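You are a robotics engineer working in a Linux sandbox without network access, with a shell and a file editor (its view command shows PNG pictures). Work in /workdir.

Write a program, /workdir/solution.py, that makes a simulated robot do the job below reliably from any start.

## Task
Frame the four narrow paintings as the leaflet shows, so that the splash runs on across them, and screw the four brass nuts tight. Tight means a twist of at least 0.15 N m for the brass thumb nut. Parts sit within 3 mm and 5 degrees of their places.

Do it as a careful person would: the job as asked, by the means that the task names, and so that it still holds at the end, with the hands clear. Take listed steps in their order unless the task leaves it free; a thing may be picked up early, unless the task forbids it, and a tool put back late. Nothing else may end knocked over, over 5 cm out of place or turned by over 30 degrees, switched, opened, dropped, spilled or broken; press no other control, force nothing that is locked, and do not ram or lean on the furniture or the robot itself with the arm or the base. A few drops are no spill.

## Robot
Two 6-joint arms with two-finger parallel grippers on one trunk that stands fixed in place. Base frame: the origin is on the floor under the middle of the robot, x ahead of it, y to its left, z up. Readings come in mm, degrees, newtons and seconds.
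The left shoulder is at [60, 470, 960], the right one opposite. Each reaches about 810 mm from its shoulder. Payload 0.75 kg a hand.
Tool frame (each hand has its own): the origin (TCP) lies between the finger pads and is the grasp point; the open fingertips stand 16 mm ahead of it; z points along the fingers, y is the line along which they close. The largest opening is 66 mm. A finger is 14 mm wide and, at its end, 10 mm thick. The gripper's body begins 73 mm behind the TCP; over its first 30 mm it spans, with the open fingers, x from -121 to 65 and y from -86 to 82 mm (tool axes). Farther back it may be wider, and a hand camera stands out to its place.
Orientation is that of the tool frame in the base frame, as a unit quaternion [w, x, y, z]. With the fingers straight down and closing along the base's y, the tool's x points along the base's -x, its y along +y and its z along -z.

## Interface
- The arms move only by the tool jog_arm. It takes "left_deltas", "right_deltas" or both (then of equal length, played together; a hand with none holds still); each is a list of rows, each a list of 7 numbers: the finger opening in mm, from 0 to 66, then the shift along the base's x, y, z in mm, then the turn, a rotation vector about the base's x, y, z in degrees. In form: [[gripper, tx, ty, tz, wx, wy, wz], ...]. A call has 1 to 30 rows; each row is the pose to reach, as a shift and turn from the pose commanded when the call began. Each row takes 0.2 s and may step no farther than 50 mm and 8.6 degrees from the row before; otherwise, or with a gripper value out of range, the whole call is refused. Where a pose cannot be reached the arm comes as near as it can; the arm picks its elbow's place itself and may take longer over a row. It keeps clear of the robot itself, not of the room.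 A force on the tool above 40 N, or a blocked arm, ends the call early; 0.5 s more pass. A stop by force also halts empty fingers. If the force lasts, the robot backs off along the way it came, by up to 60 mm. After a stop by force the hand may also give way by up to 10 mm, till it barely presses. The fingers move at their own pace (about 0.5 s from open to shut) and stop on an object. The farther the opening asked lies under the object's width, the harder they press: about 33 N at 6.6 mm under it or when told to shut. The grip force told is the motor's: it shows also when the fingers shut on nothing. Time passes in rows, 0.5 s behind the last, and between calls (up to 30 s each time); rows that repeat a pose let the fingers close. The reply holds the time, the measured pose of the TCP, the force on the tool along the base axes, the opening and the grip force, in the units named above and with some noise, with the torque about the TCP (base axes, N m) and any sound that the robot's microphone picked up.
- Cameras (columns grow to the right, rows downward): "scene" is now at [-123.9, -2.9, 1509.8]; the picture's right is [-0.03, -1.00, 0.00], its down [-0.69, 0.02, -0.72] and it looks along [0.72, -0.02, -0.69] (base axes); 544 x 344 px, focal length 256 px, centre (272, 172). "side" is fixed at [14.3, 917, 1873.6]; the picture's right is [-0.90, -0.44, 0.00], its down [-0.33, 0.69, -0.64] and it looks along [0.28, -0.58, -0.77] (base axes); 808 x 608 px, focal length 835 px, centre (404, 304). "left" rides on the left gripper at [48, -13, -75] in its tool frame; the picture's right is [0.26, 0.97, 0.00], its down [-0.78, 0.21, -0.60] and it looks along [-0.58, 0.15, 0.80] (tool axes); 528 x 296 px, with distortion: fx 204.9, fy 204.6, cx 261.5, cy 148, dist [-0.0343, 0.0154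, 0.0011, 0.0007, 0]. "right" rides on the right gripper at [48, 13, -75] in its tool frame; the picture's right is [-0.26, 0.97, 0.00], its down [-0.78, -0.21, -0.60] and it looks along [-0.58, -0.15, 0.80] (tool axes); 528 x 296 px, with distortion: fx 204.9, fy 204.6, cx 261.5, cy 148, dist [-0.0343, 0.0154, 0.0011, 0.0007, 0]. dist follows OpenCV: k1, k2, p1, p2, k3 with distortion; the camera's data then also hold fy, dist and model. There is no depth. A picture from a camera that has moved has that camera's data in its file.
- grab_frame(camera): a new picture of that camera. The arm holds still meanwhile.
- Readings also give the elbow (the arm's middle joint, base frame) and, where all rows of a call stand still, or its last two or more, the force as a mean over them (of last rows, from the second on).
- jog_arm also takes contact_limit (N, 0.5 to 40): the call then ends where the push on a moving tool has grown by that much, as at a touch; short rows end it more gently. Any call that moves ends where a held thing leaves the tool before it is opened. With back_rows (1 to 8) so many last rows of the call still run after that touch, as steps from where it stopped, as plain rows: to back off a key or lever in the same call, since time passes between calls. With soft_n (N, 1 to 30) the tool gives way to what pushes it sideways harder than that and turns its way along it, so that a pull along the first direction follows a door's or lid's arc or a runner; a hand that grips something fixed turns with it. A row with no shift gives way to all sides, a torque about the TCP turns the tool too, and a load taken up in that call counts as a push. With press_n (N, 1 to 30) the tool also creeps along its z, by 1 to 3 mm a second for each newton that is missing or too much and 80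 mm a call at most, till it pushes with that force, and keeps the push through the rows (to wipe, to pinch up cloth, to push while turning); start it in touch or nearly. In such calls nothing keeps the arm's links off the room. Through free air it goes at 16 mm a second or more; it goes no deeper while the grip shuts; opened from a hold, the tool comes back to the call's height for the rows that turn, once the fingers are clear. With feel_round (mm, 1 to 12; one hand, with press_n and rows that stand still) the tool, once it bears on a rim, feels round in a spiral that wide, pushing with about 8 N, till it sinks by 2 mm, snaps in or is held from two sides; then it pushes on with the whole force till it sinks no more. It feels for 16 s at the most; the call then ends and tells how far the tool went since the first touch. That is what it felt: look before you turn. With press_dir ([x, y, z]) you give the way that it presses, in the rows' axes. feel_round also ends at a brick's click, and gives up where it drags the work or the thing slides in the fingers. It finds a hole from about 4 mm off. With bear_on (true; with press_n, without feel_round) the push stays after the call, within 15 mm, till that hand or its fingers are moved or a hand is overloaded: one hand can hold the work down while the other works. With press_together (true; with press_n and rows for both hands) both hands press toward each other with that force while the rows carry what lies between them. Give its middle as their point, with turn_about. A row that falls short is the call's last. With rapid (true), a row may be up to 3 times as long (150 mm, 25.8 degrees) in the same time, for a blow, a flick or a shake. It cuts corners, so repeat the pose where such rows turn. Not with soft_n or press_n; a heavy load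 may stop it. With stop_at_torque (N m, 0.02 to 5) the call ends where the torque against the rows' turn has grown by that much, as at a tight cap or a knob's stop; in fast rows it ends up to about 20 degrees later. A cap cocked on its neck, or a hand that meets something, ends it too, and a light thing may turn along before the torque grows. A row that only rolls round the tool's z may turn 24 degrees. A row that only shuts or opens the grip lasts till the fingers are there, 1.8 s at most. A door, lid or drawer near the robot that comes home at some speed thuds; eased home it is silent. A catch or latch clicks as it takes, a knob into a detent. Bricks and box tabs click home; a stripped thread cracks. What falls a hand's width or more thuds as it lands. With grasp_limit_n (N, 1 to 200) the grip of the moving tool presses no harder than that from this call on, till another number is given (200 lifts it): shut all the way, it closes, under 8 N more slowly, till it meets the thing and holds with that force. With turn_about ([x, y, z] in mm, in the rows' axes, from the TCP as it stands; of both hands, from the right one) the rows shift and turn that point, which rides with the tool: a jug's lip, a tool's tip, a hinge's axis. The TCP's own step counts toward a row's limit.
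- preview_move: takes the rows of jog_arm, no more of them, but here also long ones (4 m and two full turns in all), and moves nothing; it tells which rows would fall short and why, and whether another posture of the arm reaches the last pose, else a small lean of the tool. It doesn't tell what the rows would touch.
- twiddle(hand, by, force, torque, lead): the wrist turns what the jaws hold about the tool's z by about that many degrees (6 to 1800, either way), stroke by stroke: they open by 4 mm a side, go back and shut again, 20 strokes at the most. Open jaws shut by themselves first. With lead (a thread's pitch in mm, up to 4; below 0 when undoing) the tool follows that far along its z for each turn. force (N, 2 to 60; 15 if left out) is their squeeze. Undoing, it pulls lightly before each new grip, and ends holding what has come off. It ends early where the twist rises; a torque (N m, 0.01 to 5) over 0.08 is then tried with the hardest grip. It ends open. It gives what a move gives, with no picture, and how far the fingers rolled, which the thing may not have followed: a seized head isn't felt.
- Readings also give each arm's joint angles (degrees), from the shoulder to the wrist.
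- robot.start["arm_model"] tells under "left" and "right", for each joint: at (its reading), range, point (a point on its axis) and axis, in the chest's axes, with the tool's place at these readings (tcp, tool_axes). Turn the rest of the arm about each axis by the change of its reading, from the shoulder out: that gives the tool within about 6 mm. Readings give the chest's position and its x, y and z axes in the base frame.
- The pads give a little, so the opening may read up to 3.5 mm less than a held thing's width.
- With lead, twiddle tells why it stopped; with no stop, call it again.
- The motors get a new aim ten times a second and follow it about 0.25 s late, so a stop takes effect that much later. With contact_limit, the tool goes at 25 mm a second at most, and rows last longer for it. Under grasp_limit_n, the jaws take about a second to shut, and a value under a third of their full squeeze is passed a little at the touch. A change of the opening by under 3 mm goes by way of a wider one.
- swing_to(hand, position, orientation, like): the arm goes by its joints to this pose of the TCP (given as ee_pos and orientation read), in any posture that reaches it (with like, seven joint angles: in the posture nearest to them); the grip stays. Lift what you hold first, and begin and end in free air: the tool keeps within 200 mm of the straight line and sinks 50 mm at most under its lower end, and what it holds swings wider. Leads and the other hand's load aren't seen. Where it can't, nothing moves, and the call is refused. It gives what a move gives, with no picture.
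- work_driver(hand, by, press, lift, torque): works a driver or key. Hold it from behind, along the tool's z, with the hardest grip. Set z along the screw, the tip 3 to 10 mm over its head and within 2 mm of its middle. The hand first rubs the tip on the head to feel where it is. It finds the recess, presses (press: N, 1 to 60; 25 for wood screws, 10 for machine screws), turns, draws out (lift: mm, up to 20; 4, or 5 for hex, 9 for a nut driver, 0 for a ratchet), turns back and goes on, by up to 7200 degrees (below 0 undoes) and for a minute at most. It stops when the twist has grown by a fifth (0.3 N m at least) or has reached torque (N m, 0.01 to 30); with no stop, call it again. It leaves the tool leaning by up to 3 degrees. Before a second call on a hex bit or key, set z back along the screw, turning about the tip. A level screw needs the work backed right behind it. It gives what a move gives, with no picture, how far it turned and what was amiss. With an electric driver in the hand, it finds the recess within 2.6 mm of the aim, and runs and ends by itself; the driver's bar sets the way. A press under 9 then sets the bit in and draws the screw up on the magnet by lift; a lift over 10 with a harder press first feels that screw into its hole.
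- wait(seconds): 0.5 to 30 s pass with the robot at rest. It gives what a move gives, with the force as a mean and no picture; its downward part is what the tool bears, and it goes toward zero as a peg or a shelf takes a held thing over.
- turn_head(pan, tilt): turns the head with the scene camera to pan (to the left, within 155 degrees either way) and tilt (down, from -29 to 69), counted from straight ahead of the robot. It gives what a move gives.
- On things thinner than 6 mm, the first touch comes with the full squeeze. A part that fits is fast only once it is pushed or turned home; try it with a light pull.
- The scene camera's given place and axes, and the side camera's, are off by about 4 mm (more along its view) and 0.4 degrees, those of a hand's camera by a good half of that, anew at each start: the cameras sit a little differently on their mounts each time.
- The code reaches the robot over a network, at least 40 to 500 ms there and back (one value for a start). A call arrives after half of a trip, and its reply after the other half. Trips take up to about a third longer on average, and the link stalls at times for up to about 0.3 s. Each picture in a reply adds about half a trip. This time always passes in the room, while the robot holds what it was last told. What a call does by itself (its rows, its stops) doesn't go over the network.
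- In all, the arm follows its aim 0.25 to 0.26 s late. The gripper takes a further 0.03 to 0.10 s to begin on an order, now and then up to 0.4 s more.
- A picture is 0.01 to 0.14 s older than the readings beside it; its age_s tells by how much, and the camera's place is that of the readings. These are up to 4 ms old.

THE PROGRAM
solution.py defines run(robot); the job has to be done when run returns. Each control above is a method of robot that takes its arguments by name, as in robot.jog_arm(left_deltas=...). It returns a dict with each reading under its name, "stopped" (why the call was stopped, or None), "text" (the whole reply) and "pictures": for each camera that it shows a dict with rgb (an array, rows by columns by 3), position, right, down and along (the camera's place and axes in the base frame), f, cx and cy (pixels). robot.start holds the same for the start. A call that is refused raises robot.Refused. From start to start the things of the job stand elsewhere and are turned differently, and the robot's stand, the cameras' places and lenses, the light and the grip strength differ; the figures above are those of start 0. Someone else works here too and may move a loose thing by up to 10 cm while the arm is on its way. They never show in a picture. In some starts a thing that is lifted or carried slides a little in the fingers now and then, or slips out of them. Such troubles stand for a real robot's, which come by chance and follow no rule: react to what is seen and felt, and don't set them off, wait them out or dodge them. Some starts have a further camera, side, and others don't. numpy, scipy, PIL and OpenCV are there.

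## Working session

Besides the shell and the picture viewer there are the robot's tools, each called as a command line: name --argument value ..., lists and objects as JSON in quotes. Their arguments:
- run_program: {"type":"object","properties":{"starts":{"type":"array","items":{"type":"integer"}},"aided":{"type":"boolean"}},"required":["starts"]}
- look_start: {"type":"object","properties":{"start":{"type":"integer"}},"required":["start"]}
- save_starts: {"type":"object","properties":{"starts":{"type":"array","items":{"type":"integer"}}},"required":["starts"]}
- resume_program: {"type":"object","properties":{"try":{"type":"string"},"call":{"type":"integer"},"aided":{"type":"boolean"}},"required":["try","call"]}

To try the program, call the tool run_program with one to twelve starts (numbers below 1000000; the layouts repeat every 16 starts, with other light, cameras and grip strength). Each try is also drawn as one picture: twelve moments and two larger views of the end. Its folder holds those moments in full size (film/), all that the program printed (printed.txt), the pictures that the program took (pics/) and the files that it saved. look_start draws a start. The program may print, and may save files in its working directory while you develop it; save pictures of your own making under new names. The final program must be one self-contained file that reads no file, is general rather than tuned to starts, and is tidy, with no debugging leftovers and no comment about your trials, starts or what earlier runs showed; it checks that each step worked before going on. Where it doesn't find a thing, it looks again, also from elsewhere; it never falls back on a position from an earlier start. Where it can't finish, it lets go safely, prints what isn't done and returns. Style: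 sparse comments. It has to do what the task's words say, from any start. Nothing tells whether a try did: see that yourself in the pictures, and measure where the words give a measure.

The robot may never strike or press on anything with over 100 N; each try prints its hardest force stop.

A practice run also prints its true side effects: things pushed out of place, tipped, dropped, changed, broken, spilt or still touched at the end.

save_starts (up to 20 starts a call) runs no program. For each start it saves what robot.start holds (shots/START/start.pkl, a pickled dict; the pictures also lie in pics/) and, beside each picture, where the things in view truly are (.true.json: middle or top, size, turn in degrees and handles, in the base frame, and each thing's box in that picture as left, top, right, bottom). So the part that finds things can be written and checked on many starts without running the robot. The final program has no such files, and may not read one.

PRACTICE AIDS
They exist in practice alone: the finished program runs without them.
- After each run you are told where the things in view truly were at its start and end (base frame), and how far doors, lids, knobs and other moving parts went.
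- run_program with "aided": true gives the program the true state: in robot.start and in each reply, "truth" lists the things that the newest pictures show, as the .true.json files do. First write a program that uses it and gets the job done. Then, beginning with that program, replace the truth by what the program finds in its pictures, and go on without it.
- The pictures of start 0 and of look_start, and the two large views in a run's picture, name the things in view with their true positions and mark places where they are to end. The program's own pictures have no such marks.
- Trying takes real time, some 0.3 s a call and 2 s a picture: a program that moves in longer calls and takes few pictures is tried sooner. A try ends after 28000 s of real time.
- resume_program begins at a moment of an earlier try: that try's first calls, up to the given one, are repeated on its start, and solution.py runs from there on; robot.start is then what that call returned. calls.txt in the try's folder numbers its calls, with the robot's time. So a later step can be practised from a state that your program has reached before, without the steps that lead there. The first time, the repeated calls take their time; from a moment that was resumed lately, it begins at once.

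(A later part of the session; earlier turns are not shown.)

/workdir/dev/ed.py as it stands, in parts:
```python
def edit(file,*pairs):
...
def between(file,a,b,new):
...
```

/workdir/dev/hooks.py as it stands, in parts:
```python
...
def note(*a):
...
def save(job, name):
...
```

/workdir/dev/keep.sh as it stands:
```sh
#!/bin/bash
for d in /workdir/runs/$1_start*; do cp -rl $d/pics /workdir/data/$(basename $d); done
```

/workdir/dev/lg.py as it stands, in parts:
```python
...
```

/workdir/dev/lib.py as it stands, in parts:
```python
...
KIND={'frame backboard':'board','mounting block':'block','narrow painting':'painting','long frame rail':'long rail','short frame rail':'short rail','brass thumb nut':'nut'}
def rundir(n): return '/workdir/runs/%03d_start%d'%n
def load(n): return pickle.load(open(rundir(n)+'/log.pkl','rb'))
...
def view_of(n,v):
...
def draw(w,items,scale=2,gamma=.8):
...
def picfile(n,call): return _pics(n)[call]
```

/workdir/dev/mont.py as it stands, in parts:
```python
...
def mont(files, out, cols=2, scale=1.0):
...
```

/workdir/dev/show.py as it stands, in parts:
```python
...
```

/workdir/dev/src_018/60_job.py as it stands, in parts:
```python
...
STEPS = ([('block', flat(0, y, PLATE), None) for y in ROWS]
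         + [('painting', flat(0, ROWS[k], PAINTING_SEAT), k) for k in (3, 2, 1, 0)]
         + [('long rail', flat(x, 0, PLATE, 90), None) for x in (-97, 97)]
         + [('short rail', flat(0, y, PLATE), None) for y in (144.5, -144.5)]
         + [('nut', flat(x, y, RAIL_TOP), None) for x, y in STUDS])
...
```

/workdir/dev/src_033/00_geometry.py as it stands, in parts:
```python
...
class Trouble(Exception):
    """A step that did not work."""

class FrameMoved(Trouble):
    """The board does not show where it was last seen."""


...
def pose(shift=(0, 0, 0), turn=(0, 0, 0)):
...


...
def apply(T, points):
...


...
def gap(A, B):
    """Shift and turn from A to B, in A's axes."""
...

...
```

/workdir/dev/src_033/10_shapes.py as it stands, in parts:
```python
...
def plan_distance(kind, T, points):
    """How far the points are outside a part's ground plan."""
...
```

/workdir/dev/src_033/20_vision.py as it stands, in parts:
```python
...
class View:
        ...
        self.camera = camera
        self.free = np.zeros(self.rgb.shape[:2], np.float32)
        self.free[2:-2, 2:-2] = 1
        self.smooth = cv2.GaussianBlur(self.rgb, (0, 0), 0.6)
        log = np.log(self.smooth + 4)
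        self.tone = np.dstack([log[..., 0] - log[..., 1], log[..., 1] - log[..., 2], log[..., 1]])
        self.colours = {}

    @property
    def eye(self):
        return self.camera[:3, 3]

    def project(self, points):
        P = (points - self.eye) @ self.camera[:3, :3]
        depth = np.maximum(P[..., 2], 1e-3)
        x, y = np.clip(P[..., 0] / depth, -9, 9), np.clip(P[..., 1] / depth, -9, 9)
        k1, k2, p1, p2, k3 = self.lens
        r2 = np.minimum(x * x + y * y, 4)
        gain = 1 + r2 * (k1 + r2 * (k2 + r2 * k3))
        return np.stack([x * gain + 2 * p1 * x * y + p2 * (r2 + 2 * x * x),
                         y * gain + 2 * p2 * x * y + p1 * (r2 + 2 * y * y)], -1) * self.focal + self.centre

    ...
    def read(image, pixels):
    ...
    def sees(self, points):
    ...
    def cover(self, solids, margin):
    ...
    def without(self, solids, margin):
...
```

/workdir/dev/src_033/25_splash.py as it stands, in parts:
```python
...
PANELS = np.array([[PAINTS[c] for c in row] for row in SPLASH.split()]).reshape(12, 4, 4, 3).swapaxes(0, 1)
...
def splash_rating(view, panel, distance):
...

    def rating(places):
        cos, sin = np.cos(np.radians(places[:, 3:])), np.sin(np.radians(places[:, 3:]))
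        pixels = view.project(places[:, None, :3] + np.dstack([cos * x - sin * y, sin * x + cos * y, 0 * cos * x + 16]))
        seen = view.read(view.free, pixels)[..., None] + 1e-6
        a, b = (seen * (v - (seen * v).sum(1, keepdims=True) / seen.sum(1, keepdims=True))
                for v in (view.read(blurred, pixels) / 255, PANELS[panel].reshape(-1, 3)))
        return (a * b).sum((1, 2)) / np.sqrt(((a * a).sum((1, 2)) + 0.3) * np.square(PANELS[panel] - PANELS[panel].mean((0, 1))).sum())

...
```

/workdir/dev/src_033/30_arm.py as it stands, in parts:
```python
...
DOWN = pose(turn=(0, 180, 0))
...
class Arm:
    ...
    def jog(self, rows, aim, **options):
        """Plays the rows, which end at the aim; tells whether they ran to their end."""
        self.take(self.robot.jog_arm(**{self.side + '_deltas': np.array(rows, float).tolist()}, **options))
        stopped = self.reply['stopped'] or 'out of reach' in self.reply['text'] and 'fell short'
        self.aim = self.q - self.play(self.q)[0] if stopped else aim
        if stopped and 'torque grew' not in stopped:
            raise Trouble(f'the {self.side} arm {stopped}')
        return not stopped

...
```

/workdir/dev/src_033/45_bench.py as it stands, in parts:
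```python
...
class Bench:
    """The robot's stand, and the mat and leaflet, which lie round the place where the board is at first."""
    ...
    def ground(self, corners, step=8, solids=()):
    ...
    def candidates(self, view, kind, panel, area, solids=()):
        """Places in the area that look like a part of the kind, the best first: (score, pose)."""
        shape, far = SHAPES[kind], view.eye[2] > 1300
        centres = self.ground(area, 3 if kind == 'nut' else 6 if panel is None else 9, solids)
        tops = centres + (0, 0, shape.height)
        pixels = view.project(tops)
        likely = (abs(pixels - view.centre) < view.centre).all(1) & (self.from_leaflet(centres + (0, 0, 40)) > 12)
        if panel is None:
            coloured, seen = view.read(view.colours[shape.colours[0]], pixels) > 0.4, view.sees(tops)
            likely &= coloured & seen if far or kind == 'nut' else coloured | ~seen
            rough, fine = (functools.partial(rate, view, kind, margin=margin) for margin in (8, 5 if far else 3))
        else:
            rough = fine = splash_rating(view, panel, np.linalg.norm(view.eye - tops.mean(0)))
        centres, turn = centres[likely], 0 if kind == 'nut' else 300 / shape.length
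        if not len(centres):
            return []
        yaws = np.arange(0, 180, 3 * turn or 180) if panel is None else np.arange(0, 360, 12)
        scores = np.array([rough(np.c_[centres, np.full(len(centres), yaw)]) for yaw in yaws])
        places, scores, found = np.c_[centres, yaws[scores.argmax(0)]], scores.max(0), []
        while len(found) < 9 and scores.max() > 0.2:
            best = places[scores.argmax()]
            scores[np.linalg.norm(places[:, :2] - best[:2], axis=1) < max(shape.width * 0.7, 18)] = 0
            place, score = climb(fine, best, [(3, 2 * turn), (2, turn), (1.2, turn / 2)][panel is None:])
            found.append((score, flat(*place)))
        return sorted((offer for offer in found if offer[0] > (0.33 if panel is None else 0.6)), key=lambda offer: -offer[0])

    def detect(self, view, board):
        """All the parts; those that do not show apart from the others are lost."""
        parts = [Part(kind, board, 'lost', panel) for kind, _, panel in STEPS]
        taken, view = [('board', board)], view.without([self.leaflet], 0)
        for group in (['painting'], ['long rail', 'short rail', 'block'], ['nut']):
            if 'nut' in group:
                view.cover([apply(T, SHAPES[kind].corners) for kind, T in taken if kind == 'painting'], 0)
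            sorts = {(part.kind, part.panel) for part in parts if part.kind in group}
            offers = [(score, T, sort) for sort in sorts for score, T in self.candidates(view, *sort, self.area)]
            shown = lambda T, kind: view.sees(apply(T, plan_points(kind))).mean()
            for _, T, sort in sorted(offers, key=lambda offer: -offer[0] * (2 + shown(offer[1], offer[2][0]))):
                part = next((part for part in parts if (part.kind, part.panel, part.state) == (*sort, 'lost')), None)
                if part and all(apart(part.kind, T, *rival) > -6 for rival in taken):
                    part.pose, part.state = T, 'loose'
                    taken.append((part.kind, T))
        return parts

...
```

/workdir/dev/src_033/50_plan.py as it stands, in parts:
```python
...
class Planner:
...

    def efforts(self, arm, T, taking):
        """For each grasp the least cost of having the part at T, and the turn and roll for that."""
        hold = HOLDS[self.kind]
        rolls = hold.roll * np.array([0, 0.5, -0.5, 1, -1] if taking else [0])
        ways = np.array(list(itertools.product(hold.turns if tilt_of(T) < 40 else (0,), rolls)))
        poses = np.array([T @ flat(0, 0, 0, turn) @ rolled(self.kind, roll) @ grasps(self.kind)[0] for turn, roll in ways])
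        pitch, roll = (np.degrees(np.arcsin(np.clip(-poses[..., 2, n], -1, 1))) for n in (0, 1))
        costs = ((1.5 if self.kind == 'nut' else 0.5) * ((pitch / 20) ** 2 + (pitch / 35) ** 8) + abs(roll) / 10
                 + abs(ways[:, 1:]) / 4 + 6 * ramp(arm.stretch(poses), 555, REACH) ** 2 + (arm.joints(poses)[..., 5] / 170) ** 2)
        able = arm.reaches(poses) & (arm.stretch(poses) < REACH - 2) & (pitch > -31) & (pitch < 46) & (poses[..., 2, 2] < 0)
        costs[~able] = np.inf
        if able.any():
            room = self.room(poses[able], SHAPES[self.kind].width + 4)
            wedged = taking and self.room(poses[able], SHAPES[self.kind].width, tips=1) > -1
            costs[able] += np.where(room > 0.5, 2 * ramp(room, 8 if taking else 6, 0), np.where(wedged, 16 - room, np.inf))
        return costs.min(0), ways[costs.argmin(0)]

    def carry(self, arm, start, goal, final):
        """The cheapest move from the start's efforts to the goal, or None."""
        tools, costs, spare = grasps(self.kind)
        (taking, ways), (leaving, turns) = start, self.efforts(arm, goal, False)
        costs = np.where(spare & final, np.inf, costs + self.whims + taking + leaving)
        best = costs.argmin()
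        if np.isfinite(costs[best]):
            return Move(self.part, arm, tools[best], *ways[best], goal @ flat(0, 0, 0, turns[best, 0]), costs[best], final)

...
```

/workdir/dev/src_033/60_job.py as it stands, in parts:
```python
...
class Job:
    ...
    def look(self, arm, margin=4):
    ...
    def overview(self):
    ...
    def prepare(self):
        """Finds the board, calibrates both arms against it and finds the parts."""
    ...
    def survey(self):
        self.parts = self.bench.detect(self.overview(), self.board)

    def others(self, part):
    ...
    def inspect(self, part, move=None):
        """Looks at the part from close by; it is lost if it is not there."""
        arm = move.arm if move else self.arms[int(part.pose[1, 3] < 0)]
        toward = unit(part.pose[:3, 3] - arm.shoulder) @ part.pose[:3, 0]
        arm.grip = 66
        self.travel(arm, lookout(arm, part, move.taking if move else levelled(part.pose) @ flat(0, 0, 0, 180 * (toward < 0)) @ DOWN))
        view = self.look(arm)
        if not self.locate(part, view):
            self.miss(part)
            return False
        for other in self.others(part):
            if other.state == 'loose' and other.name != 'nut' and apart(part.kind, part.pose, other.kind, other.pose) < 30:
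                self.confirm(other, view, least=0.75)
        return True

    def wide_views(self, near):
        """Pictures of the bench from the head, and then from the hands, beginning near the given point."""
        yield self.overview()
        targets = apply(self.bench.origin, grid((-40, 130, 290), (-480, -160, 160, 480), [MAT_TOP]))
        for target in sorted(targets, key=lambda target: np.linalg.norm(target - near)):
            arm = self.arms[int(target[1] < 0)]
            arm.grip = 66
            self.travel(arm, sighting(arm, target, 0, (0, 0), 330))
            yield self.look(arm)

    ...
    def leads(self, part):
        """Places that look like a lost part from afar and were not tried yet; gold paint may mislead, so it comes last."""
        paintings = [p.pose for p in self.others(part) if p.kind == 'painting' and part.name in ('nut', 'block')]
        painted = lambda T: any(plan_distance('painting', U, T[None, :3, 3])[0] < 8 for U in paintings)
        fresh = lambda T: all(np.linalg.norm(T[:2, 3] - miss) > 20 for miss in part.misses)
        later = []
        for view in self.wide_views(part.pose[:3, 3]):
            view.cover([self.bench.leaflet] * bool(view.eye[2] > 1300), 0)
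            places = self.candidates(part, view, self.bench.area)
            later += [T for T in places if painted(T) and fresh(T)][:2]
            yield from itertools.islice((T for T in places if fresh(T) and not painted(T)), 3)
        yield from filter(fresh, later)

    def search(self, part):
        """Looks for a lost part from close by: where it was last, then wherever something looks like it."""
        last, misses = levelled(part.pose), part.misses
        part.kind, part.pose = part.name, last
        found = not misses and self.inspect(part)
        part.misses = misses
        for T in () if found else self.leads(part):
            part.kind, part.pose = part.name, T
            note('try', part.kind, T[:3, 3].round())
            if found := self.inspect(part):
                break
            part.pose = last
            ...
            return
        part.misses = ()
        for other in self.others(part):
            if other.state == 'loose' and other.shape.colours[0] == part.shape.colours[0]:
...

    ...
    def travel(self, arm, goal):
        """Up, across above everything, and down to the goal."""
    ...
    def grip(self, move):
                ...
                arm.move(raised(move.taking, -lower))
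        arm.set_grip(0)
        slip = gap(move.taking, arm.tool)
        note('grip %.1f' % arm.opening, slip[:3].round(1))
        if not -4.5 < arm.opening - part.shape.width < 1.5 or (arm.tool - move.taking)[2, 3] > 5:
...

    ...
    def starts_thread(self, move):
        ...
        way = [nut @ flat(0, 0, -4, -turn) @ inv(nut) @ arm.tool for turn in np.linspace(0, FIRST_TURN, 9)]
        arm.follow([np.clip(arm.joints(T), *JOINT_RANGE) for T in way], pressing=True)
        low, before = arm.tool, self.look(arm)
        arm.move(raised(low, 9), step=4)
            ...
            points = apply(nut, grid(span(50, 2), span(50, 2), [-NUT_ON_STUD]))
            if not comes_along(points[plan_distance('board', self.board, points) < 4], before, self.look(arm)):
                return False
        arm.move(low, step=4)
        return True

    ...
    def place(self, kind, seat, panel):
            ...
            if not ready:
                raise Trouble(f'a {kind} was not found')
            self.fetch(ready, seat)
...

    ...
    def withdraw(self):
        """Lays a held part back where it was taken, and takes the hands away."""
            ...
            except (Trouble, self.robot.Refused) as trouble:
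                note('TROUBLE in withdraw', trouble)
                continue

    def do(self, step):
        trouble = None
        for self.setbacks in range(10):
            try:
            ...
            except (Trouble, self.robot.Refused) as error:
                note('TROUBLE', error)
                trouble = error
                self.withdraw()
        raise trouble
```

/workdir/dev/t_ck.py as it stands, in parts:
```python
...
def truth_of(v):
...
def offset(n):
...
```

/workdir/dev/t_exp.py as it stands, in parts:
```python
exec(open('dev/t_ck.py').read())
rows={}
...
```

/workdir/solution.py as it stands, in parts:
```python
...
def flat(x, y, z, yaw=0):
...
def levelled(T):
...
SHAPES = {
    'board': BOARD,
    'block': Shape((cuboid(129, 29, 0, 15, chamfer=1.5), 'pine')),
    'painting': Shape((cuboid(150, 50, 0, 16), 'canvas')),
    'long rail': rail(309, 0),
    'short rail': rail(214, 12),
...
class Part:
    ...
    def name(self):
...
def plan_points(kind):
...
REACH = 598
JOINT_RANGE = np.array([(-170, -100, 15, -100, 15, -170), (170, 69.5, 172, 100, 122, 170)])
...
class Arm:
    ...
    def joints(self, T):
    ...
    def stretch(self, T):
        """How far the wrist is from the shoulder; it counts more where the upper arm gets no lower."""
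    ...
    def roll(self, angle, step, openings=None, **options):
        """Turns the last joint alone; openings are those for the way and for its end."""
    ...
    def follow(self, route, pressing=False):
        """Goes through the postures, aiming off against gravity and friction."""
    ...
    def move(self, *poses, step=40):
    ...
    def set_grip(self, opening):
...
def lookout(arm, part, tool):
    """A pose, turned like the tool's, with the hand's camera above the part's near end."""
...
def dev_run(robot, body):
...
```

```bash
cd /workdir; python dev/lg.py 33 131 643 661 2>&1 | cut -c1-170 | head -30; python - <<'E'
exec(open('dev/t_ck.py').read())
L=load((33,131)); last=None
for v in L['views']:
    b=[t for t in truth_of(v) if 'board' in t['name']]
    if b and (last is None or np.linalg.norm(np.subtract(b[0]['centre'],last))>6): print(v['n'],b[0]['centre'],b[0]['yaw']); last=b[0]['centre']
E
grep "pushed" runs/033_start131/notes.txt | cut -c1-80 | head -12; python dev/show.py 33 131 640,644,664,674 0.75 2 raw
```

```text
643 jog l 15 [   0.  -71. -337.   91.    1.   -1.  -60.] -> [ 302. -166.  848.] op 19.9 j [ 68.  61.  35.   3.  57. -10.] 
645 jog l 4 [  0.   6.   1. -37.  -1.  -1.   0.] -> [ 308. -162.  806.] op 19.9 j [ 68.  62.  40.   3.  50. -11.] 
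646 jog l 6 [  0.   0.  -0. -13.  -0.   0.  -0.] -> [ 308. -166.  803.] op 19.9 j [ 68.  63.  39.   3.  49. -11.] 
647 jog l 6 [ 0. -6. -0. 13. -0.  0.  0.] -> [ 302. -164.  802.] op 19.4 j [ 69.  62.  41.   2.  49. -10.] 
648 jog l 3 [ 0.  0. -0. -2. -0.  0. -0.] -> [ 301. -164.  802.] op 19.4 j [ 69.  62.  41.   3.  49. -10.] 
649 jog l 4 [ 0.  0. -0. -9. -0.  0. -0.] -> [ 301. -166.  799.] op 19.4 j [ 69.  63.  41.   3.  48. -10.] 
650 jog l 11 [  0.   7.  -7.  69.  -4.  -4. -32.] -> [ 308. -168.  846.] op 19.8 j [ 64.  70.  17.  19.  69. -49.] 
652 jog l 6 [ 0.  0.  5. -3.  2.  0.  0.] -> [ 299. -153.  802.] op 19.5 j [ 64.  67.  30.  20.  63. -51.] stopped in row 3 (left hand): the force on the tool passed its 
653 jog l 8 [  0.  57. 261.  24.  -3.   1.  73.] -> [350.  99. 830.] op 19.5 j [ 57.  22. 113. -33.  21.  49.] 
654 jog l 8 [  0.  16.  63. -48.  -1.   0.  19.] -> [369. 169. 796.] op 19.5 j [ 52.  23. 122. -61.  21.  91.] 
656 jog l 8 [  0.  -0.  -0. -27.   0.   1.  -0.] -> [381. 160. 786.] op 19.5 j [ 52.  26. 119. -66.  19.  96.] 
657 jog l 2 [24.  0.  0.  0.  0.  0.  0.] -> [379. 161. 784.] op 25.6 j [ 52.  26. 119. -66.  19.  96.] 
658 jog l 4 [24. 10. -9. 40. -2. -3.  0.] -> [379. 159. 803.] op 24.8 j [ 52.  23. 120. -61.  20.  91.] 
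659 jog l 12 [  66. -118.  384.  141.    8.   30.   14.] -> [261. 537. 953.] op 66.0 j [-18. -26. 136.  -0.  68. -21.] 
660 jog l 5 [ 66. -11.  28.   9.   0.   2.   1.] -> [251. 566. 961.] op 66.0 j [-26. -24. 133.  -1.  71. -26.] 
661 swi l 0  -> [251. 567. 961.] op 66.0 j [-26. -24. 133.  -2.  71. -26.] 
4 [403.0, -55.0, 765.0] -90.0
307 [401.0, -48.0, 765.0] -93.0
506 [401.0, -41.0, 765.0] -94.0
508 [402.0, -33.0, 765.0] -92.0
651 [403.0, -33.0, 793.0] -89.0
655 [440.0, 59.0, 765.0] -104.0
[506 912] pushed [399. -35.] -3.7 lack 9.6
[508 915] pushed [400. -28.] -2.3 lack 1.7
[510 917] pushed [401. -24.] -1.4 lack -3.0
```

View /workdir/pics/m.png

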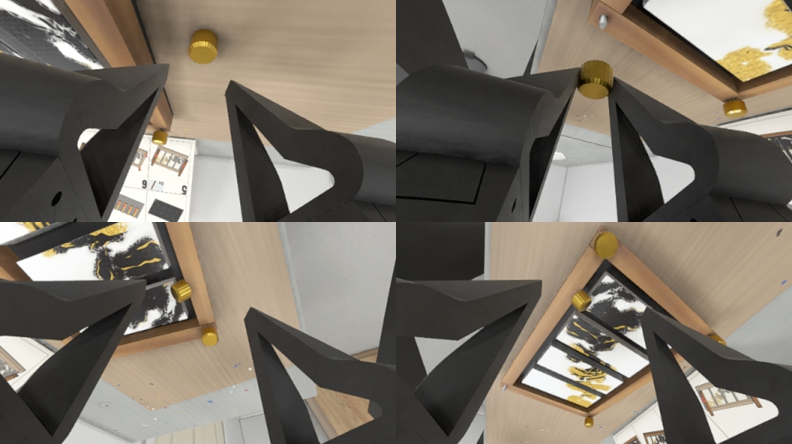

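```bash
cd /workdir; python - <<'E'
exec(open('dev/t_ck.py').read())
ims=[]
for n in ((33,130),(33,133)):
    L=load(n); vs=[v for v in L['views'] if not v['side']]; b=Bench(vs[1]['board']); g=b.ground(b.mat); g=g[plan_distance('board',vs[1]['board'],g)>5]
    f=glob.glob(rundir(n)+'/pics/000*scene*.png'); print(f)
    im=[np.array(Image.open(x).convert('RGB')) for x in f+[picfile(n,vs[1]['n'])]]
    print([(a.mean().round(),np.median(a)) for a in im]); ims+=im
    print([(v['n'],np.array(Image.open(picfile(n,v['n'])).convert('RGB')).mean().round()) for v in vs[:6]])
Image.fromarray(cv2.resize(np.hstack(ims),None,fx=.5,fy=.5,interpolation=cv2.INTER_AREA)).save('pics/m.png')
print([(v['n'],v['side'],v['tool'][:3,3].round()) for v in load((33,130))['views'] if v['side'] and v['camera'][2,3]>950 and 41<v['n']<400])
E
sed -n 1,30p dev/src/40_calibrate.py
```

```text
['/workdir/runs/033_start130/pics/000_scene.png']
[(np.float64(197.0), np.float64(239.0)), (np.float64(202.0), np.float64(250.0))]
[(4, np.float64(203.0)), (41, np.float64(202.0)), (45, np.float64(202.0)), (62, np.float64(202.0)), (78, np.float64(202.0)), (95, np.float64(202.0))]
['/workdir/runs/033_start133/pics/000_scene.png']
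[(np.float64(136.0), np.float64(151.0)), (np.float64(136.0), np.float64(147.0))]
[(4, np.float64(138.0)), (41, np.float64(136.0)), (628, np.float64(139.0))]
[(47, 'left', array([514., 122., 892.])), (51, 'left', array([507.,  95., 884.])), (54, 'right', array([ 300., -142.,  982.])), (64, 'left', array([513., 123., 891.])), (68, 'left', array([507., 100., 884.])), (71, 'right', array([ 300., -140.,  983.])), (80, 'left', array([515., 123., 891.])), (84, 'left', array([507.,  97., 884.])), (87, 'right', array([ 298., -140.,  983.])), (97, 'left', array([513., 123., 891.])), (104, 'right', array([ 299., -140.,  982.])), (106, 'right', array([425., -86., 875.])), (124, 'left', array([326.,  60., 874.])), (160, 'right', array([351.,  34., 876.])), (197, 'right', array([351., -97., 874.])), (204, 'right', array([350., -86., 874.])), (210, 'right', array([370., -41., 941.])), (240, 'right', array([355., -50., 890.])), (276, 'right', array([ 300., -460.,  982.])), (285, 'right', array([ 470., -461.,  982.])), (294, 'right', array([ 609., -461.,  978.])), (305, 'right', array([ 299., -140.,  983.])), (308, 'right', array([ 353., -488.,  886.])), (315, 'right', array([ 469., -141.,  978.])), (324, 'right', array([ 576., -168.,  962.])), (333, 'left', array([299., 149., 982.])), (350, 'right', array([357., -54., 889.])), (366, 'right', array([460., -98., 878.]))]
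# ---------------------------------------------------------------- calibration

# Yaw of the hand, its lean (about x, about y) and the camera's distance, for the left arm.
SIGHTINGS = [(-50, (0, 0), 330), (0, (0, 0), 230), (60, (-10, 0), 300), (115, (-15, -10), 240),
             (105, (5, -20), 200), (-60, (-25, 5), 170), (-130, (0, -15), 250), (-175, (-15, -10), 200)]


def leaning(arm, T, lean):
    """T turned so that the wrist comes toward the shoulder."""
    back = unit((arm.shoulder - T[:3, 3])[:2])
    return turned(T, lean * np.array([-back[1], back[0], 0]))


def sighting(arm, target, yaw, lean, distance):
    """A pose from which the free upper part of the hand's picture shows the target."""
    sight = MOUNT[arm.side] @ np.r_[distance * unit(np.array([0, -0.3, 1])), 1]
    T = turned(flat(*target, yaw) @ DOWN, (*lean, 0))
    for extra in range(0, 21, 5):
        trial = leaning(arm, T, extra) @ pose(-sight[:3])
        if arm.stretch(trial) < REACH - 15:
            break
    return arm.within_reach(raised(trial, max(0, target[2] + 110 - trial[2, 3])))


def whitening(found, noise):
    covariance = np.linalg.inv(found.information + 1e-4 * np.eye(6)) + np.diag(np.square(noise))
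    return np.linalg.cholesky(np.linalg.inv(covariance)).T


class Calibration:
```

View /workdir/pics/m.png

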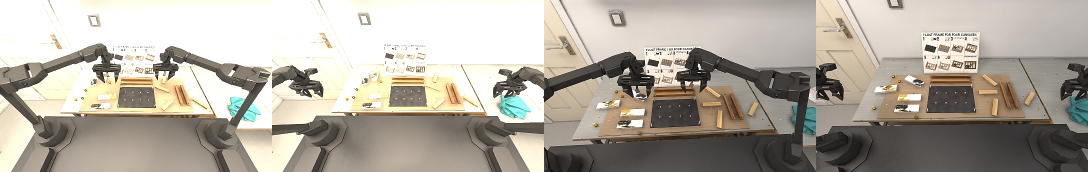

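```bash
cd /workdir; python - <<'E'
exec(open('dev/ed.py').read())
edit('src/20_vision.py',("""    def project(self, points):""","""    @property
    def far(self):
        return self.eye[2] > 1300

    def project(self, points):"""))
edit('src/45_bench.py',("shape, far = SHAPES[kind], view.eye[2] > 1300","shape, far = SHAPES[kind], view.far"))
between('src/45_bench.py','    def detect(self, view, board):','                part = next((part for part in parts','''    def detect(self, views, board):
        """All the parts; those that do not show apart from the others are lost."""
        parts = [Part(kind, board, 'lost', panel) for kind, _, panel in STEPS]
        taken, views = [('board', board)], [view.without([self.leaflet] * view.far, 0) for view in views]
        for group in (['painting'], ['long rail', 'short rail', 'block'], ['nut']):
            for view in views * ('nut' in group):
                view.cover([apply(T, SHAPES[kind].corners) for kind, T in taken if kind == 'painting'], 0)
            sorts = {(part.kind, part.panel) for part in parts if part.kind in group}
            offers = [(score * (2 + view.sees(apply(T, plan_points(sort[0]))).mean()), T, sort)
                      for view in views for sort in sorts for score, T in self.candidates(view, *sort, self.area)]
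            for _, T, sort in sorted(offers, key=lambda offer: -offer[0]):
''')
edit('src/20_vision.py',("return self.eye[2] > 1300","return bool(self.eye[2] > 1300)"))
edit('src/60_job.py',
("        self.parts = self.bench.detect(self.overview(), self.board)\n","""        views = self.wide_views(self.board[:3, 3])
        first = next(views)
        self.parts = self.bench.detect([first] if first.far else [first, *views], self.board)
"""),
('''        """Pictures of the bench from the head, and then from the hands, beginning near the given point."""
        yield self.overview()
''','''        """Pictures of the bench from the head, unless it is dazzled, then from the hands, beginning near the given point."""
        view = self.overview()
        if np.percentile(view.read(view.smooth, view.project(self.bench.ground(self.bench.mat)))[:, 0], 70) < 228:
            yield view
'''),
("[self.bench.leaflet] * bool(view.eye[2] > 1300)","[self.bench.leaflet] * view.far"),
("""        arm.set_grip(0)
        slip = gap(move.taking, arm.tool)
""","""        if (arm.tool - move.taking)[2, 3] > 5:
            part.state = 'lost'
            raise Trouble(f'the fingers do not get round a {part.name}')
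        arm.set_grip(0)
        slip = gap(move.taking, arm.tool)
"""),
("""        arm.follow([np.clip(arm.joints(T), *JOINT_RANGE) for T in way], pressing=True)
        low, before""","""        way = way[:1] + list(itertools.takewhile(lambda T: arm.stretch(T) < REACH + 2, way[1:]))
        origin, move.origin = move.origin, None
        arm.follow([np.clip(arm.joints(T), *JOINT_RANGE) for T in way], pressing=True)
        low, before"""),
("""before, self.look(arm)):
                return False
""","""before, self.look(arm)):
                move.origin = origin
                return False
"""),
("""        trouble = None
        for self.setbacks in range(10):""","""        trouble, searches = None, 0
        for self.setbacks in range(10):"""),
("""                trouble = error
                self.withdraw()
""","""                trouble, searches = error, searches + isinstance(error, NotFound)
                self.withdraw()
            if searches == 3:
                break
"""),
("raise Trouble(f'a {kind} was not found')","raise NotFound(f'a {kind} was not found')"))
edit('src/00_geometry.py',("class FrameMoved(Trouble):",'''class NotFound(Trouble):
    """A part shows from nowhere."""


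class FrameMoved(Trouble):'''))
edit('src/50_plan.py',
("    def efforts(self, arm, T, taking):","    def efforts(self, arm, T, taking, screwing=False):"),
("""        return costs.min(0), ways[costs.argmin(0)]
""","""        if screwing:
            costs = np.maximum(costs, np.roll(costs, 2, 0))  # the first turn has to be in reach as well
        return costs.min(0), ways[costs.argmin(0)]
"""),
("start, self.efforts(arm, goal, False)","start, self.efforts(arm, goal, False, final and self.kind == 'nut')"))
E
cat > dev/p_s.py <<'E'
def body(robot):
    old = Job.wide_views
    Job.wide_views = lambda job, near: (v for v in old(job, near) if not v.far)
    Bench.detect = lambda *a: []
    job = Job(robot); job.prepare(); save(job, 0)
def run(robot): dev_run(robot, body)
E
dev/ck.sh p_s.py; python -m py_compile solution.py
```

```text
(no output)
```

run_program --starts '[130,120]' --aided true

```text
start 130: the program ran to its end; ended at 159 s after 76 calls; force stops 0; side effects: none; picture: runs/034_start130/film.png
truly, at the start (base frame, mm): frame backboard middle [403.0, -5.0, 765.0], turned -90.0 degrees; mounting block middle [348.0, -528.0, 747.0], turned -135.0 degrees; narrow painting middle [595.0, 405.0, 754.0], turned -86.0 degrees; mounting block middle [322.0, -255.0, 753.0], turned -49.0 degrees; narrow painting middle [299.0, 280.0, 754.0], turned -171.0 degrees; mounting block middle [490.0, -237.0, 753.0], turned -117.0 degrees; narrow painting middle [642.0, 317.0, 753.0], turned -90.0 degrees; mounting block middle [618.0, -277.0, 753.0], turned 163.0 degrees; narrow painting middle [393.0, 244.0, 754.0], turned -171.0 degrees; long frame rail middle [552.0, -5.0, 758.0], turned -90.0 degrees; short frame rail middle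 [423.0, -368.0, 758.0], turned 0.0 degrees; long frame rail middle [602.0, -5.0, 758.0], turned -90.0 degrees; short frame rail middle [423.0, -420.0, 758.0], turned 0.0 degrees; brass thumb nut middle [366.0, 507.0, 748.0], turned 110.0 degrees; brass thumb nut middle [561.0, 253.0, 754.0], turned 95.0 degrees; brass thumb nut middle [379.0, 454.0, 751.0], turned -13.0 degrees
truly, at the end (base frame, mm): frame backboard middle [403.0, -5.0, 765.0], turned -90.0 degrees; mounting block middle [348.0, -528.0, 747.0], turned -135.0 degrees; narrow painting middle [595.0, 405.0, 754.0], turned -86.0 degrees; mounting block middle [322.0, -255.0, 753.0], turned -49.0 degrees; narrow painting middle [299.0, 280.0, 754.0], turned -171.0 degrees; mounting block middle [490.0, -237.0, 753.0], turned -117.0 degrees; narrow painting middle [642.0, 317.0, 753.0], turned -90.0 degrees; mounting block middle [618.0, -277.0, 753.0], turned 163.0 degrees; narrow painting middle [393.0, 244.0, 754.0], turned -171.0 degrees; long frame rail middle [552.0, -5.0, 758.0], turned -90.0 degrees; short frame rail middle [423.0, -368.0, 758.0], turned 0.0 degrees; long frame rail middle [602.0, -5.0, 758.0], turned -90.0 degrees; short frame rail middle [423.0, -420.0, 758.0], turned 0.0 degrees; brass thumb nut middle [366.0, 507.0, 748.0], turned 110.0 degrees; brass thumb nut middle [561.0, 253.0, 754.0], turned 95.0 degrees; brass thumb nut middle [379.0, 454.0, 751.0], turned -13.0 degrees
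calls 76 sim 159 real 145

start 120: the program ran to its end; ended at 160 s after 75 calls; force stops 0; side effects: none; picture: runs/034_start120/film.png
truly, at the start (base frame, mm): frame backboard middle [403.0, -105.0, 765.0], turned -90.0 degrees; mounting block middle [313.0, -360.0, 753.0], turned -90.0 degrees; narrow painting middle [475.0, 376.0, 752.0], turned -11.0 degrees; mounting block middle [381.0, -382.0, 753.0], turned -73.0 degrees; narrow painting middle [323.0, 170.0, 754.0], turned -180.0 degrees; mounting block middle [449.0, -360.0, 753.0], turned -90.0 degrees; narrow painting middle [624.0, 214.0, 754.0], turned -17.0 degrees; mounting block middle [426.0, -635.0, 747.0], turned 150.0 degrees; narrow painting middle [441.0, 203.0, 754.0], turned -12.0 degrees; long frame rail middle [552.0, -105.0, 758.0], turned -90.0 degrees; short frame rail middle [581.0, -372.0, 758.0], turned 18.0 degrees; long frame rail middle [602.0, -105.0, 758.0], turned -90.0 degrees; short frame rail middle [423.0, -520.0, 758.0], turned 0.0 degrees; brass thumb nut middle [567.0, 96.0, 754.0], turned 178.0 degrees; brass thumb nut middle [346.0, 401.0, 748.0], turned 67.0 degrees; brass thumb nut middle [302.0, 389.0, 748.0], turned -53.0 degrees
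truly, at the end (base frame, mm): frame backboard middle [403.0, -105.0, 765.0], turned -90.0 degrees; mounting block middle [313.0, -360.0, 753.0], turned -90.0 degrees; narrow painting middle [475.0, 376.0, 752.0], turned -11.0 degrees; mounting block middle [381.0, -382.0, 753.0], turned -73.0 degrees; narrow painting middle [323.0, 170.0, 754.0], turned -180.0 degrees; mounting block middle [449.0, -360.0, 753.0], turned -90.0 degrees; narrow painting middle [624.0, 214.0, 754.0], turned -17.0 degrees; mounting block middle [426.0, -635.0, 747.0], turned 150.0 degrees; narrow painting middle [441.0, 203.0, 754.0], turned -12.0 degrees; long frame rail middle [552.0, -105.0, 758.0], turned -90.0 degrees; short frame rail middle [581.0, -372.0, 758.0], turned 18.0 degrees; long frame rail middle [602.0, -105.0, 758.0], turned -90.0 degrees; short frame rail middle [423.0, -520.0, 758.0], turned 0.0 degrees; brass thumb nut middle [567.0, 96.0, 754.0], turned 178.0 degrees; brass thumb nut middle [346.0, 401.0, 748.0], turned 67.0 degrees; brass thumb nut middle [302.0, 389.0, 748.0], turned -53.0 degrees
calls 75 sim 159 real 143
```

```bash
cd /workdir; dev/keep.sh 034; cat > dev/t_det2.py <<'E'
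exec(open('dev/t_ck.py').read())
import time
n=(34,int(sys.argv[1])); L=load(n); k=[i for i,v in enumerate(L['views']) if not v['side']][1]; vs=L['views'][k+1:]; ws=[view_of(n,v) for v in vs]
b=ws[0].bench; old=Bench.candidates; C={}
def cand(self,view,kind,panel,area,solids=()):
    r=old(self,view,kind,panel,area,solids); C[(tuple(view.eye.round()),kind,panel)]=[(s,T,view.sees(apply(T,plan_points(kind))).mean()) for s,T in r]; return r
Bench.candidates=cand
t=time.time(); parts=b.detect(ws,vs[0]['board']); off=offset(n); tr=[x for x in truth_of(L['views'][k]) if 'board' not in x['name']]
pickle.dump(C,open('/tmp/c%d.pkl'%n[1],'wb'))
print(n,len(ws),'%.0f s'%(time.time()-t),[(p.kind,p.state[:3],int(min([np.linalg.norm((p.pose[:3,3]-off-x['centre'])[:2]) for x in tr if KIND[x['name']]==p.kind]))) for p in parts])
mont([draw(w,[(p.kind,p.pose,(255,0,255)) for p in parts if p.state!='lost'],1).resize((352,197)) for w in ws],4).save('pics/s%d.png'%n[1]) if 0 else Image.fromarray(np.vstack([np.hstack([np.array(draw(w,[(p.kind,p.pose,(255,0,255)) for p in parts if p.state!='lost'],1).resize((330,185))) for w in ws[r*4:r*4+4]]) for r in range(3)])).save('pics/s%d.png'%n[1])
E
(OMP_NUM_THREADS=1 timeout 280 python -u dev/t_det2.py 130 &  OMP_NUM_THREADS=1 timeout 280 python -u dev/t_det2.py 120; wait)
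```

```text
(34, 120) 12 181 s [('block', 'loo', 0), ('block', 'loo', 0), ('block', 'loo', 2), ('block', 'loo', 0), ('painting', 'loo', 3), ('painting', 'loo', 1), ('painting', 'loo', 1), ('painting', 'loo', 7), ('long rail', 'loo', 1), ('long rail', 'loo', 1), ('short rail', 'loo', 1), ('short rail', 'loo', 0), ('nut', 'loo', 180), ('nut', 'loo', 0), ('nut', 'loo', 1), ('nut', 'loo', 1)]
(34, 130) 12 181 s [('block', 'loo', 2), ('block', 'loo', 2), ('block', 'loo', 1), ('block', 'loo', 1), ('painting', 'loo', 6), ('painting', 'loo', 4), ('painting', 'loo', 0), ('painting', 'loo', 5), ('long rail', 'loo', 2), ('long rail', 'loo', 3), ('short rail', 'loo', 1), ('short rail', 'loo', 4), ('nut', 'loo', 9), ('nut', 'loo', 81), ('nut', 'loo', 2), ('nut', 'loo', 5)]
```

View /workdir/pics/s130.png

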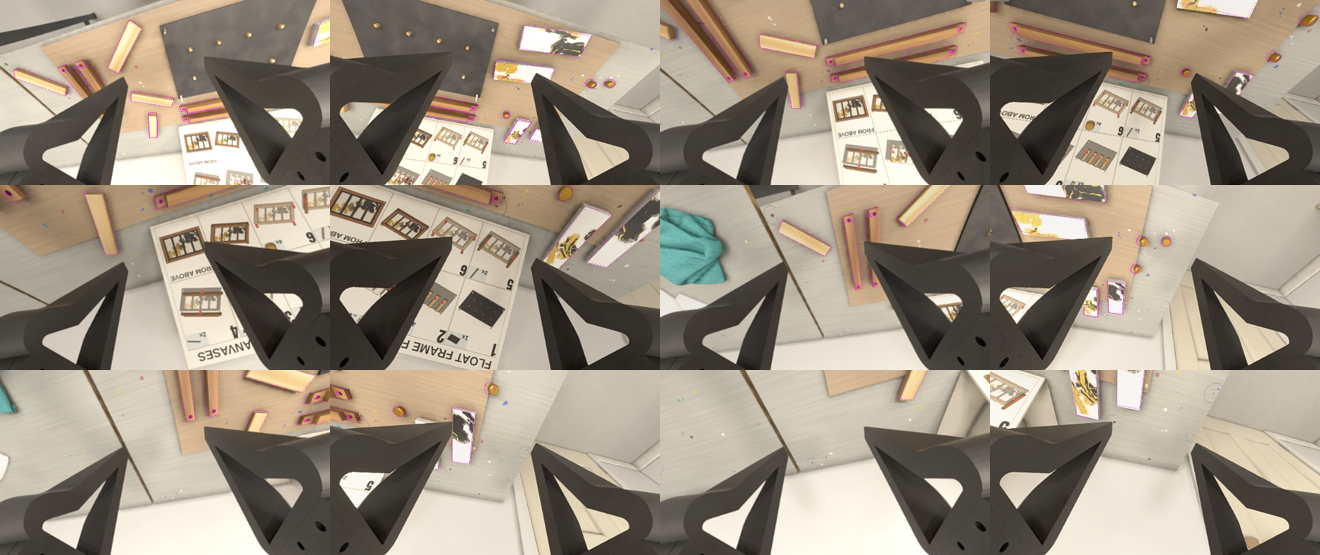

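```bash
cd /workdir; sed -n 30,80p dev/src/40_calibrate.py; grep -n "note(" dev/src/*.py | grep -v "^[^ ]* *note(" ; python -m pyflakes --version 2>&1 | head -1; awk 'length>130' dev/src/*.py | grep -v "note(" | wc -l; awk 'length>130' dev/src/*.py | grep -v "note("
```

```text
class Calibration:
    """Fits an arm's error to what its camera saw of the board and of its own fingers."""

    def __init__(self, arm, board):
        self.arm, self.board, self.terms = arm, board, []

    def add_fingers(self, view):
        arm, half = self.arm, self.arm.opening / 2
        tips = [(FINGERTIP, pose((0, half, 0))), (FINGERTIP, flat(7.2, -half, 0, 180))]
        found = fit(view, tips, arm.tool, [3, 2, 3, 0.3, 0.3, 0.3], (16, 10, 5, 2, 2))
        if found.match > 0.5:
            seen, q, W = inv(view.camera) @ found.pose, arm.q, whitening(found, [0.25] * 3 + [0.5] * 3)
            self.add(lambda e: W @ gap(seen, inv(arm.camera_at(q, e)) @ arm.tool_at(q, e)))
        return found.match > 0.5

    def add_board(self, view, first):
        arm = self.arm
        guess = self.rough_board(view) if first else self.board
        found = fit(view, [(BOARD, np.eye(4))], guess, [15, 15, 15, 3, 3, 3], (14, 8, 4, 2, 2))
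        good = found.match > 0.65 and found.seen > 250
        if good:
            seen, q, W = inv(view.camera) @ found.pose, arm.q, whitening(found, [0.3] * 3 + [0.08] * 3)
            self.add(lambda e: W @ gap(seen, inv(arm.camera_at(q, e)) @ self.board))
        return good

    def rough_board(self, view):
        """Tries the wrist's zeros in steps; gives the board as the present calibration would see it."""
        arm, assumed = self.arm, view.camera
        places = np.r_[self.board[:3, 3], yaw_of(self.board)] + grid(span(16, 8), span(16, 8), [0], [0])
        top = (-np.inf, None)
        for zeros in grid(*[span(7.5, 2.5)] * 3):
            view.camera = arm.camera_at(arm.q, arm.error + np.r_[0, 0, 0, zeros, np.zeros(12)])
            score = rate(view, 'board', places, 6) + rate(view, 'board', places, 15)
            if score.max() > top[0]:
                top = (score.max(), inv(view.camera) @ flat(*places[score.argmax()]))
        view.camera = assumed
        return assumed @ top[1]

    def add(self, term):
        self.terms.append(term)
        misses = lambda e: np.concatenate([e / DOUBT] + [term(e) for term in self.terms])
        result = least_squares(misses, self.arm.error, loss='soft_l1', f_scale=2, x_scale=DOUBT, max_nfev=15)
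        self.arm.error = result.x
        self.spread = np.sqrt(np.mean(result.fun[len(DOUBT):] ** 2))


python3.13: No module named pyflakes
2
        return (a * b).sum((1, 2)) / np.sqrt(((a * a).sum((1, 2)) + 0.3) * np.square(PANELS[panel] - PANELS[panel].mean((0, 1))).sum())
        self.travel(arm, lookout(arm, part, move.taking if move else levelled(part.pose) @ flat(0, 0, 0, 180 * (toward < 0)) @ DOWN))
```

```bash
cd /workdir; grep -v "  fit\|spread\|cal \|first\|rival\|face" runs/033_start128/notes.txt | cut -c1-100 | awk -F'[][ ]' '$2>=396 && $2<=436' | tail -28 | tr '\n' '|'; echo; echo; grep -v "  fit\|spread\|cal \|first\|rival\|face" runs/033_start131/notes.txt | cut -c1-100 | awk -F'[][ ]' '$2>=370 && $2<=413' | tail -30 | tr '\n' '|'
```

```text
[398 755] seen short rail [417. 331. 757.] y-30 t1 m0.98 e0.98|[398 755]   => True short rail y-29 true [419 331 758] y150 t0|[398 755] plan short rail left p0 o68 r0 c1 at [417. 332. 745.]|[400 757] seen short rail [417. 331. 758.] y-30 t3 m0.91 e0.91|[400 757]   => True short rail y-29 true [419 331 758] y150 t0|[402 760] grip 18.9 [-1.5  0.5 -0.8]|[406 766] > -0.6 -0.5 25.0 -1.1 35.5 m0.91|[410 772] d|[411 772] > 1.4 -0.4 15.1 6.4 26.8 m0.93|[412 774] d|[413 774] > 0.7 -0.6 15.1 -0.4 23.1 m0.93|[414 776] d|[415 776] > 0.8 -0.8 13.6 -1.0 14.4 m0.95|[416 778] d|[417 778] > 0.3 -1.7 9.8 -2.3 1.7 m0.90|[419 788] w|[420 788] > 0.3 -1.3 10.2 -2.1 -0.5 m0.88|[422 798] w|[423 798] > 0.4 -1.1 10.5 -1.9 -0.1 m0.89|[425 808] w|[426 808] > 0.6 -1.7 10.1 -2.1 -0.2 m0.87|[428 816] w|[429 816] > 0.6 -1.7 10.0 -2.4 -0.2 m0.74|[431 826] w|[432 826] > 0.8 1.3 10.4 -0.2 0.1 m0.80|[434 836] w|[435 836] > 0.8 1.0 10.9 -1.3 0.3 m0.80|[435 836] TROUBLE a short rail does not go in|

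[371 649] plan short rail left p0 o68 r0 c1 at [340. -14. 771.]|[374 658] seen short rail [340. -14. 783.] y86 t0 m0.98 e0.98|[374 658]   => True short rail y85 true [343 -18 783] y-94 t0|[374 658] plan short rail left p0 o68 r0 c1 at [340. -14. 771.]|[376 660] seen short rail [340. -14. 783.] y86 t0 m0.99 e0.99|[376 660]   => True short rail y85 true [343 -18 783] y-94 t0|[378 663] grip 19.2 [-0.9  1.5  0.5]|[382 675] > 1.0 2.2 28.4 0.7 38.1 m0.74|[389 687] d|[390 687] > 0.6 -0.9 14.9 5.4 24.6 m0.62|[391 690] d|[392 690] > 1.0 -1.0 15.3 -2.0 23.3 m0.54|[393 693] d|[394 693] > 1.6 -1.4 11.8 -2.9 21.7 m0.56|[396 702] w|[397 702] > 2.2 0.1 12.8 -1.3 22.2 m0.71|[399 712] w|[400 712] > 1.6 0.6 13.6 -1.8 21.9 m0.55|[402 722] w|[403 722] > 1.6 1.0 14.1 3.6 20.7 m0.59|[405 731] w|[406 731] > 2.0 0.6 14.6 -2.1 22.0 m0.72|[408 741] w|[409 741] > 2.1 0.6 15.4 -1.2 22.0 m0.71|[411 751] w|[412 751] > 2.3 0.6 16.2 -0.6 22.3 m0.55|[412 751] TROUBLE a short rail does not go in|
```

```bash
cd /workdir; python - <<'E'
exec(open('dev/ed.py').read())
edit('src/25_splash.py',("""        return (a * b).sum((1, 2)) / np.sqrt(((a * a).sum((1, 2)) + 0.3) * np.square(PANELS[panel] - PANELS[panel].mean((0, 1))).sum())
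""","""        return (a * b).sum((1, 2)) / np.sqrt(((a * a).sum((1, 2)) + 0.3) * contrast)
"""),("""
    def rating(places):""","""    contrast = np.square(PANELS[panel] - PANELS[panel].mean((0, 1))).sum()

    def rating(places):"""))
edit('src/60_job.py',("""        arm.grip = 66
        self.travel(arm, lookout(arm, part, move.taking if move else levelled(part.pose) @ flat(0, 0, 0, 180 * (toward < 0)) @ DOWN))
""","""        tool = move.taking if move else levelled(part.pose) @ flat(0, 0, 0, 180 * (toward < 0)) @ DOWN
        arm.grip = 66
        self.travel(arm, lookout(arm, part, tool))
"""),
("""                note('TROUBLE in withdraw', trouble)
                continue
""","""                note('TROUBLE in withdraw', trouble)
                print(f'Setback in letting go: {trouble}.')
"""),
("""                note('TROUBLE', error)
""","""                note('TROUBLE', error)
                print(f'Setback: {error}.')
"""),
("            return\n        part.misses = ()","            return\n        part.misses = ()"))
edit('src/30_arm.py',("raise Trouble(f'the {self.side} arm {stopped}')","raise Trouble(f\"the {self.side} arm {stopped.split(';')[0]}\")"))
edit('src/40_calibrate.py',("        return found.match > 0.5\n",""),("self.arm, self.board, self.terms = arm, board, []","self.arm, self.board, self.terms, self.spread = arm, board, [], 0"))
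E
cat > dev/build.sh <<'E'
#!/bin/bash
# build.sh            -> final program;  build.sh X.py -> dev build with hooks and dev/X.py
cd /workdir
if [ -z "$1" ]; then cat dev/src/*.py | grep -v "^ *note(" > solution.py; else cat dev/src/*.py dev/hooks.py dev/$1 > solution.py; fi
python -m py_compile solution.py && wc -l solution.py
E
tail -c 60 dev/src/60_job.py | od -c | tail -3
cat > dev/lint.py <<'E'
import ast,re,builtins,symtable
src=open('solution.py').read(); tree=ast.parse(src)
words=re.findall(r'[A-Za-z_]\w*',src); import collections; cnt=collections.Counter(words)
top=set()
for n in ast.walk(tree):
    if isinstance(n,(ast.FunctionDef,ast.ClassDef)) and cnt[n.name]<2 and not n.name.startswith('__'): print('unused def',n.name)
    if isinstance(n,ast.FunctionDef):
        st={x.id for x in ast.walk(n) if isinstance(x,ast.Name) and isinstance(x.ctx,ast.Store)}|{a.arg for a in n.args.args}
        ld={x.id for x in ast.walk(n) if isinstance(x,ast.Name) and isinstance(x.ctx,ast.Load)}
        for v in st-ld-{'_','self'}: print('unused',n.name,v)
t=symtable.symtable(src,'s','exec'); g={s.get_name() for s in t.get_symbols() if s.is_assigned() or s.is_imported() or s.is_namespace()}
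for v in g:
    if cnt[v]<2: print('unused global',v)
def walk(t):
    for s in t.get_symbols():
        if s.is_global() and s.is_referenced() and s.get_name() not in g and not hasattr(builtins,s.get_name()): print('UNDEFINED',t.get_name(),s.get_name())
    for c in t.get_children(): walk(c)
walk(t)
E
dev/build.sh; python dev/lint.py; grep -n "note\|open(\|pickle\|truth" solution.py; grep -n -B3 "^def run" solution.py; grep -n "#" solution.py | grep -v "# ----" | grep -v "^[0-9]*: *[.:#xo]\{4\} " | cut -c1-150
```

```text
0000040   b   r   e   a   k  \n                                   r   a
0000060   i   s   e       t   r   o   u   b   l   e  \n
0000074
2017 solution.py
unused def run
unused global run
2002-            if searches == 3:
2003-                break
2004-        raise trouble
2005:def run(robot):
136:FACES = ('canvas', 'light', 'bore')  # sought at the edge of the top face, not at the outline
216:HOLES = {'block': (-40, 40), 'nut': (0,)}  # where the underside has blind holes
219:# Kind, seat on the board and panel, in the leaflet's order.
225:ORDER = [*range(12), *range(4, 8), *range(12, 16), *range(4, 8)]  # the paintings are checked twice more
236:    misses: tuple = ()  # where it was sought in vain
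410:    match: float  # the share of the outline that the picture has
411:    ends: float  # the same for the edges that fix it lengthwise or crosswise, whichever is less
412:    seen: float  # the outline's length in pixels
558:# The leaflet's picture from above, one block for each painting: white, black (#), gold (O), mixed.
573:PAINTS = {'.': (1, 1, 1), ':': (0.62, 0.62, 0.63), '#': (0.25, 0.25, 0.27),
624:# Doubt about the joint zeros, the arm's stand (shift, turn) and the camera's mount (shift, turn).
828:# Yaw of the hand, its lean (about x, about y) and the camera's distance, for the left arm.
1030:    depth: float  # how deep the fingertips go
1031:    offsets: tuple  # where along the part, the best place first
1032:    spares: tuple  # places that only serve to set it down elsewhere
1033:    roll: float  # by how much the fingers may be rolled against it
1034:    turns: tuple  # turns of the part that leave it the same
1111:    passed: bool = False  # whether the other hand takes the part at the goal
1112:    origin: tuple = None  # the part's state and pose before, while it can be laid back
1176:            costs = np.maximum(costs, np.roll(costs, 2, 0))  # the first turn has to be in reach as well
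1283:    entry: float  # how far above its seat it first meets them
1284:    reach: float  # from its middle to where it meets them
1285:    lead: float  # how much lower the near end goes in
1286:    home: float  # how far above its seat it may be let go
1287:    slack: float  # and how much more where it sticks
```

```bash
cd /workdir; python - <<'E'
exec(open('dev/t_ck.py').read())
import re
tot=0
for d in sorted(glob.glob('runs/027_*')+glob.glob('runs/031_*')+glob.glob('runs/033_*')):
    L=pickle.load(open(d+'/log.pkl','rb')); log={l[0]:l for l in L['log']}
    for m in re.finditer(r'\[(\d+) \d+\] grip (\S+) \[(.*)\]',open(d+'/notes.txt').read()):
        n=int(m[1]); side='left' if 'left_deltas' in log[n][2] else 'right'; tot+=1
        if n-1 not in log: continue
        dz=log[n-1][3][side+'_ee_pos'][2]-log[n][3][side+'_ee_pos'][2]; high=-float(m[3].split()[2])
        if high+dz>3.5 or high>3.5: print(d[5:],n,'open',m[2],'before %.1f after %.1f'%(high+dz,high))
print(tot)
E
```

```text
027_start100 312 open 19.7 before 0.9 after 3.6
027_start102 320 open 0.4 before 14.3 after 11.8
027_start102 346 open 0.0 before 21.4 after 15.0
027_start102 361 open 0.0 before 18.5 after 10.5
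027_start102 376 open 19.1 before 7.7 after 7.3
027_start102 392 open 19.0 before 7.6 after 6.8
027_start102 408 open 19.3 before 7.2 after 6.6
027_start104 471 open 0.0 before 13.5 after 16.0
027_start104 497 open 19.5 before 4.4 after 4.4
027_start104 511 open 0.0 before 16.2 after 13.4
027_start104 532 open 0.1 before 14.9 after 12.2
027_start106 299 open 19.7 before 5.0 after 5.2
027_start106 321 open 19.3 before 4.3 after 4.2
027_start109 207 open 49.1 before 1.3 after 3.9
027_start110 47 open 0.0 before 9.1 after 10.8
027_start110 77 open 28.4 before 4.8 after 4.8
027_start110 115 open 28.7 before 5.1 after 4.7
031_start114 534 open 19.9 before 5.8 after 6.1
031_start114 559 open 19.6 before 5.6 after 5.7
031_start114 573 open 19.9 before 4.8 after 5.0
031_start114 585 open 0.0 before 0.8 after 8.7
031_start126 62 open 28.1 before 4.3 after 4.3
033_start130 536 open 19.1 before 5.8 after 5.7
033_start135 91 open 28.3 before 5.5 after 5.4
033_start135 106 open 28.8 before 4.9 after 4.9
033_start135 309 open 15.5 before 8.2 after 8.1
033_start136 620 open 0.0 before 2.8 after 10.4
033_start136 641 open 0.0 before -1.1 after 6.4
695
```

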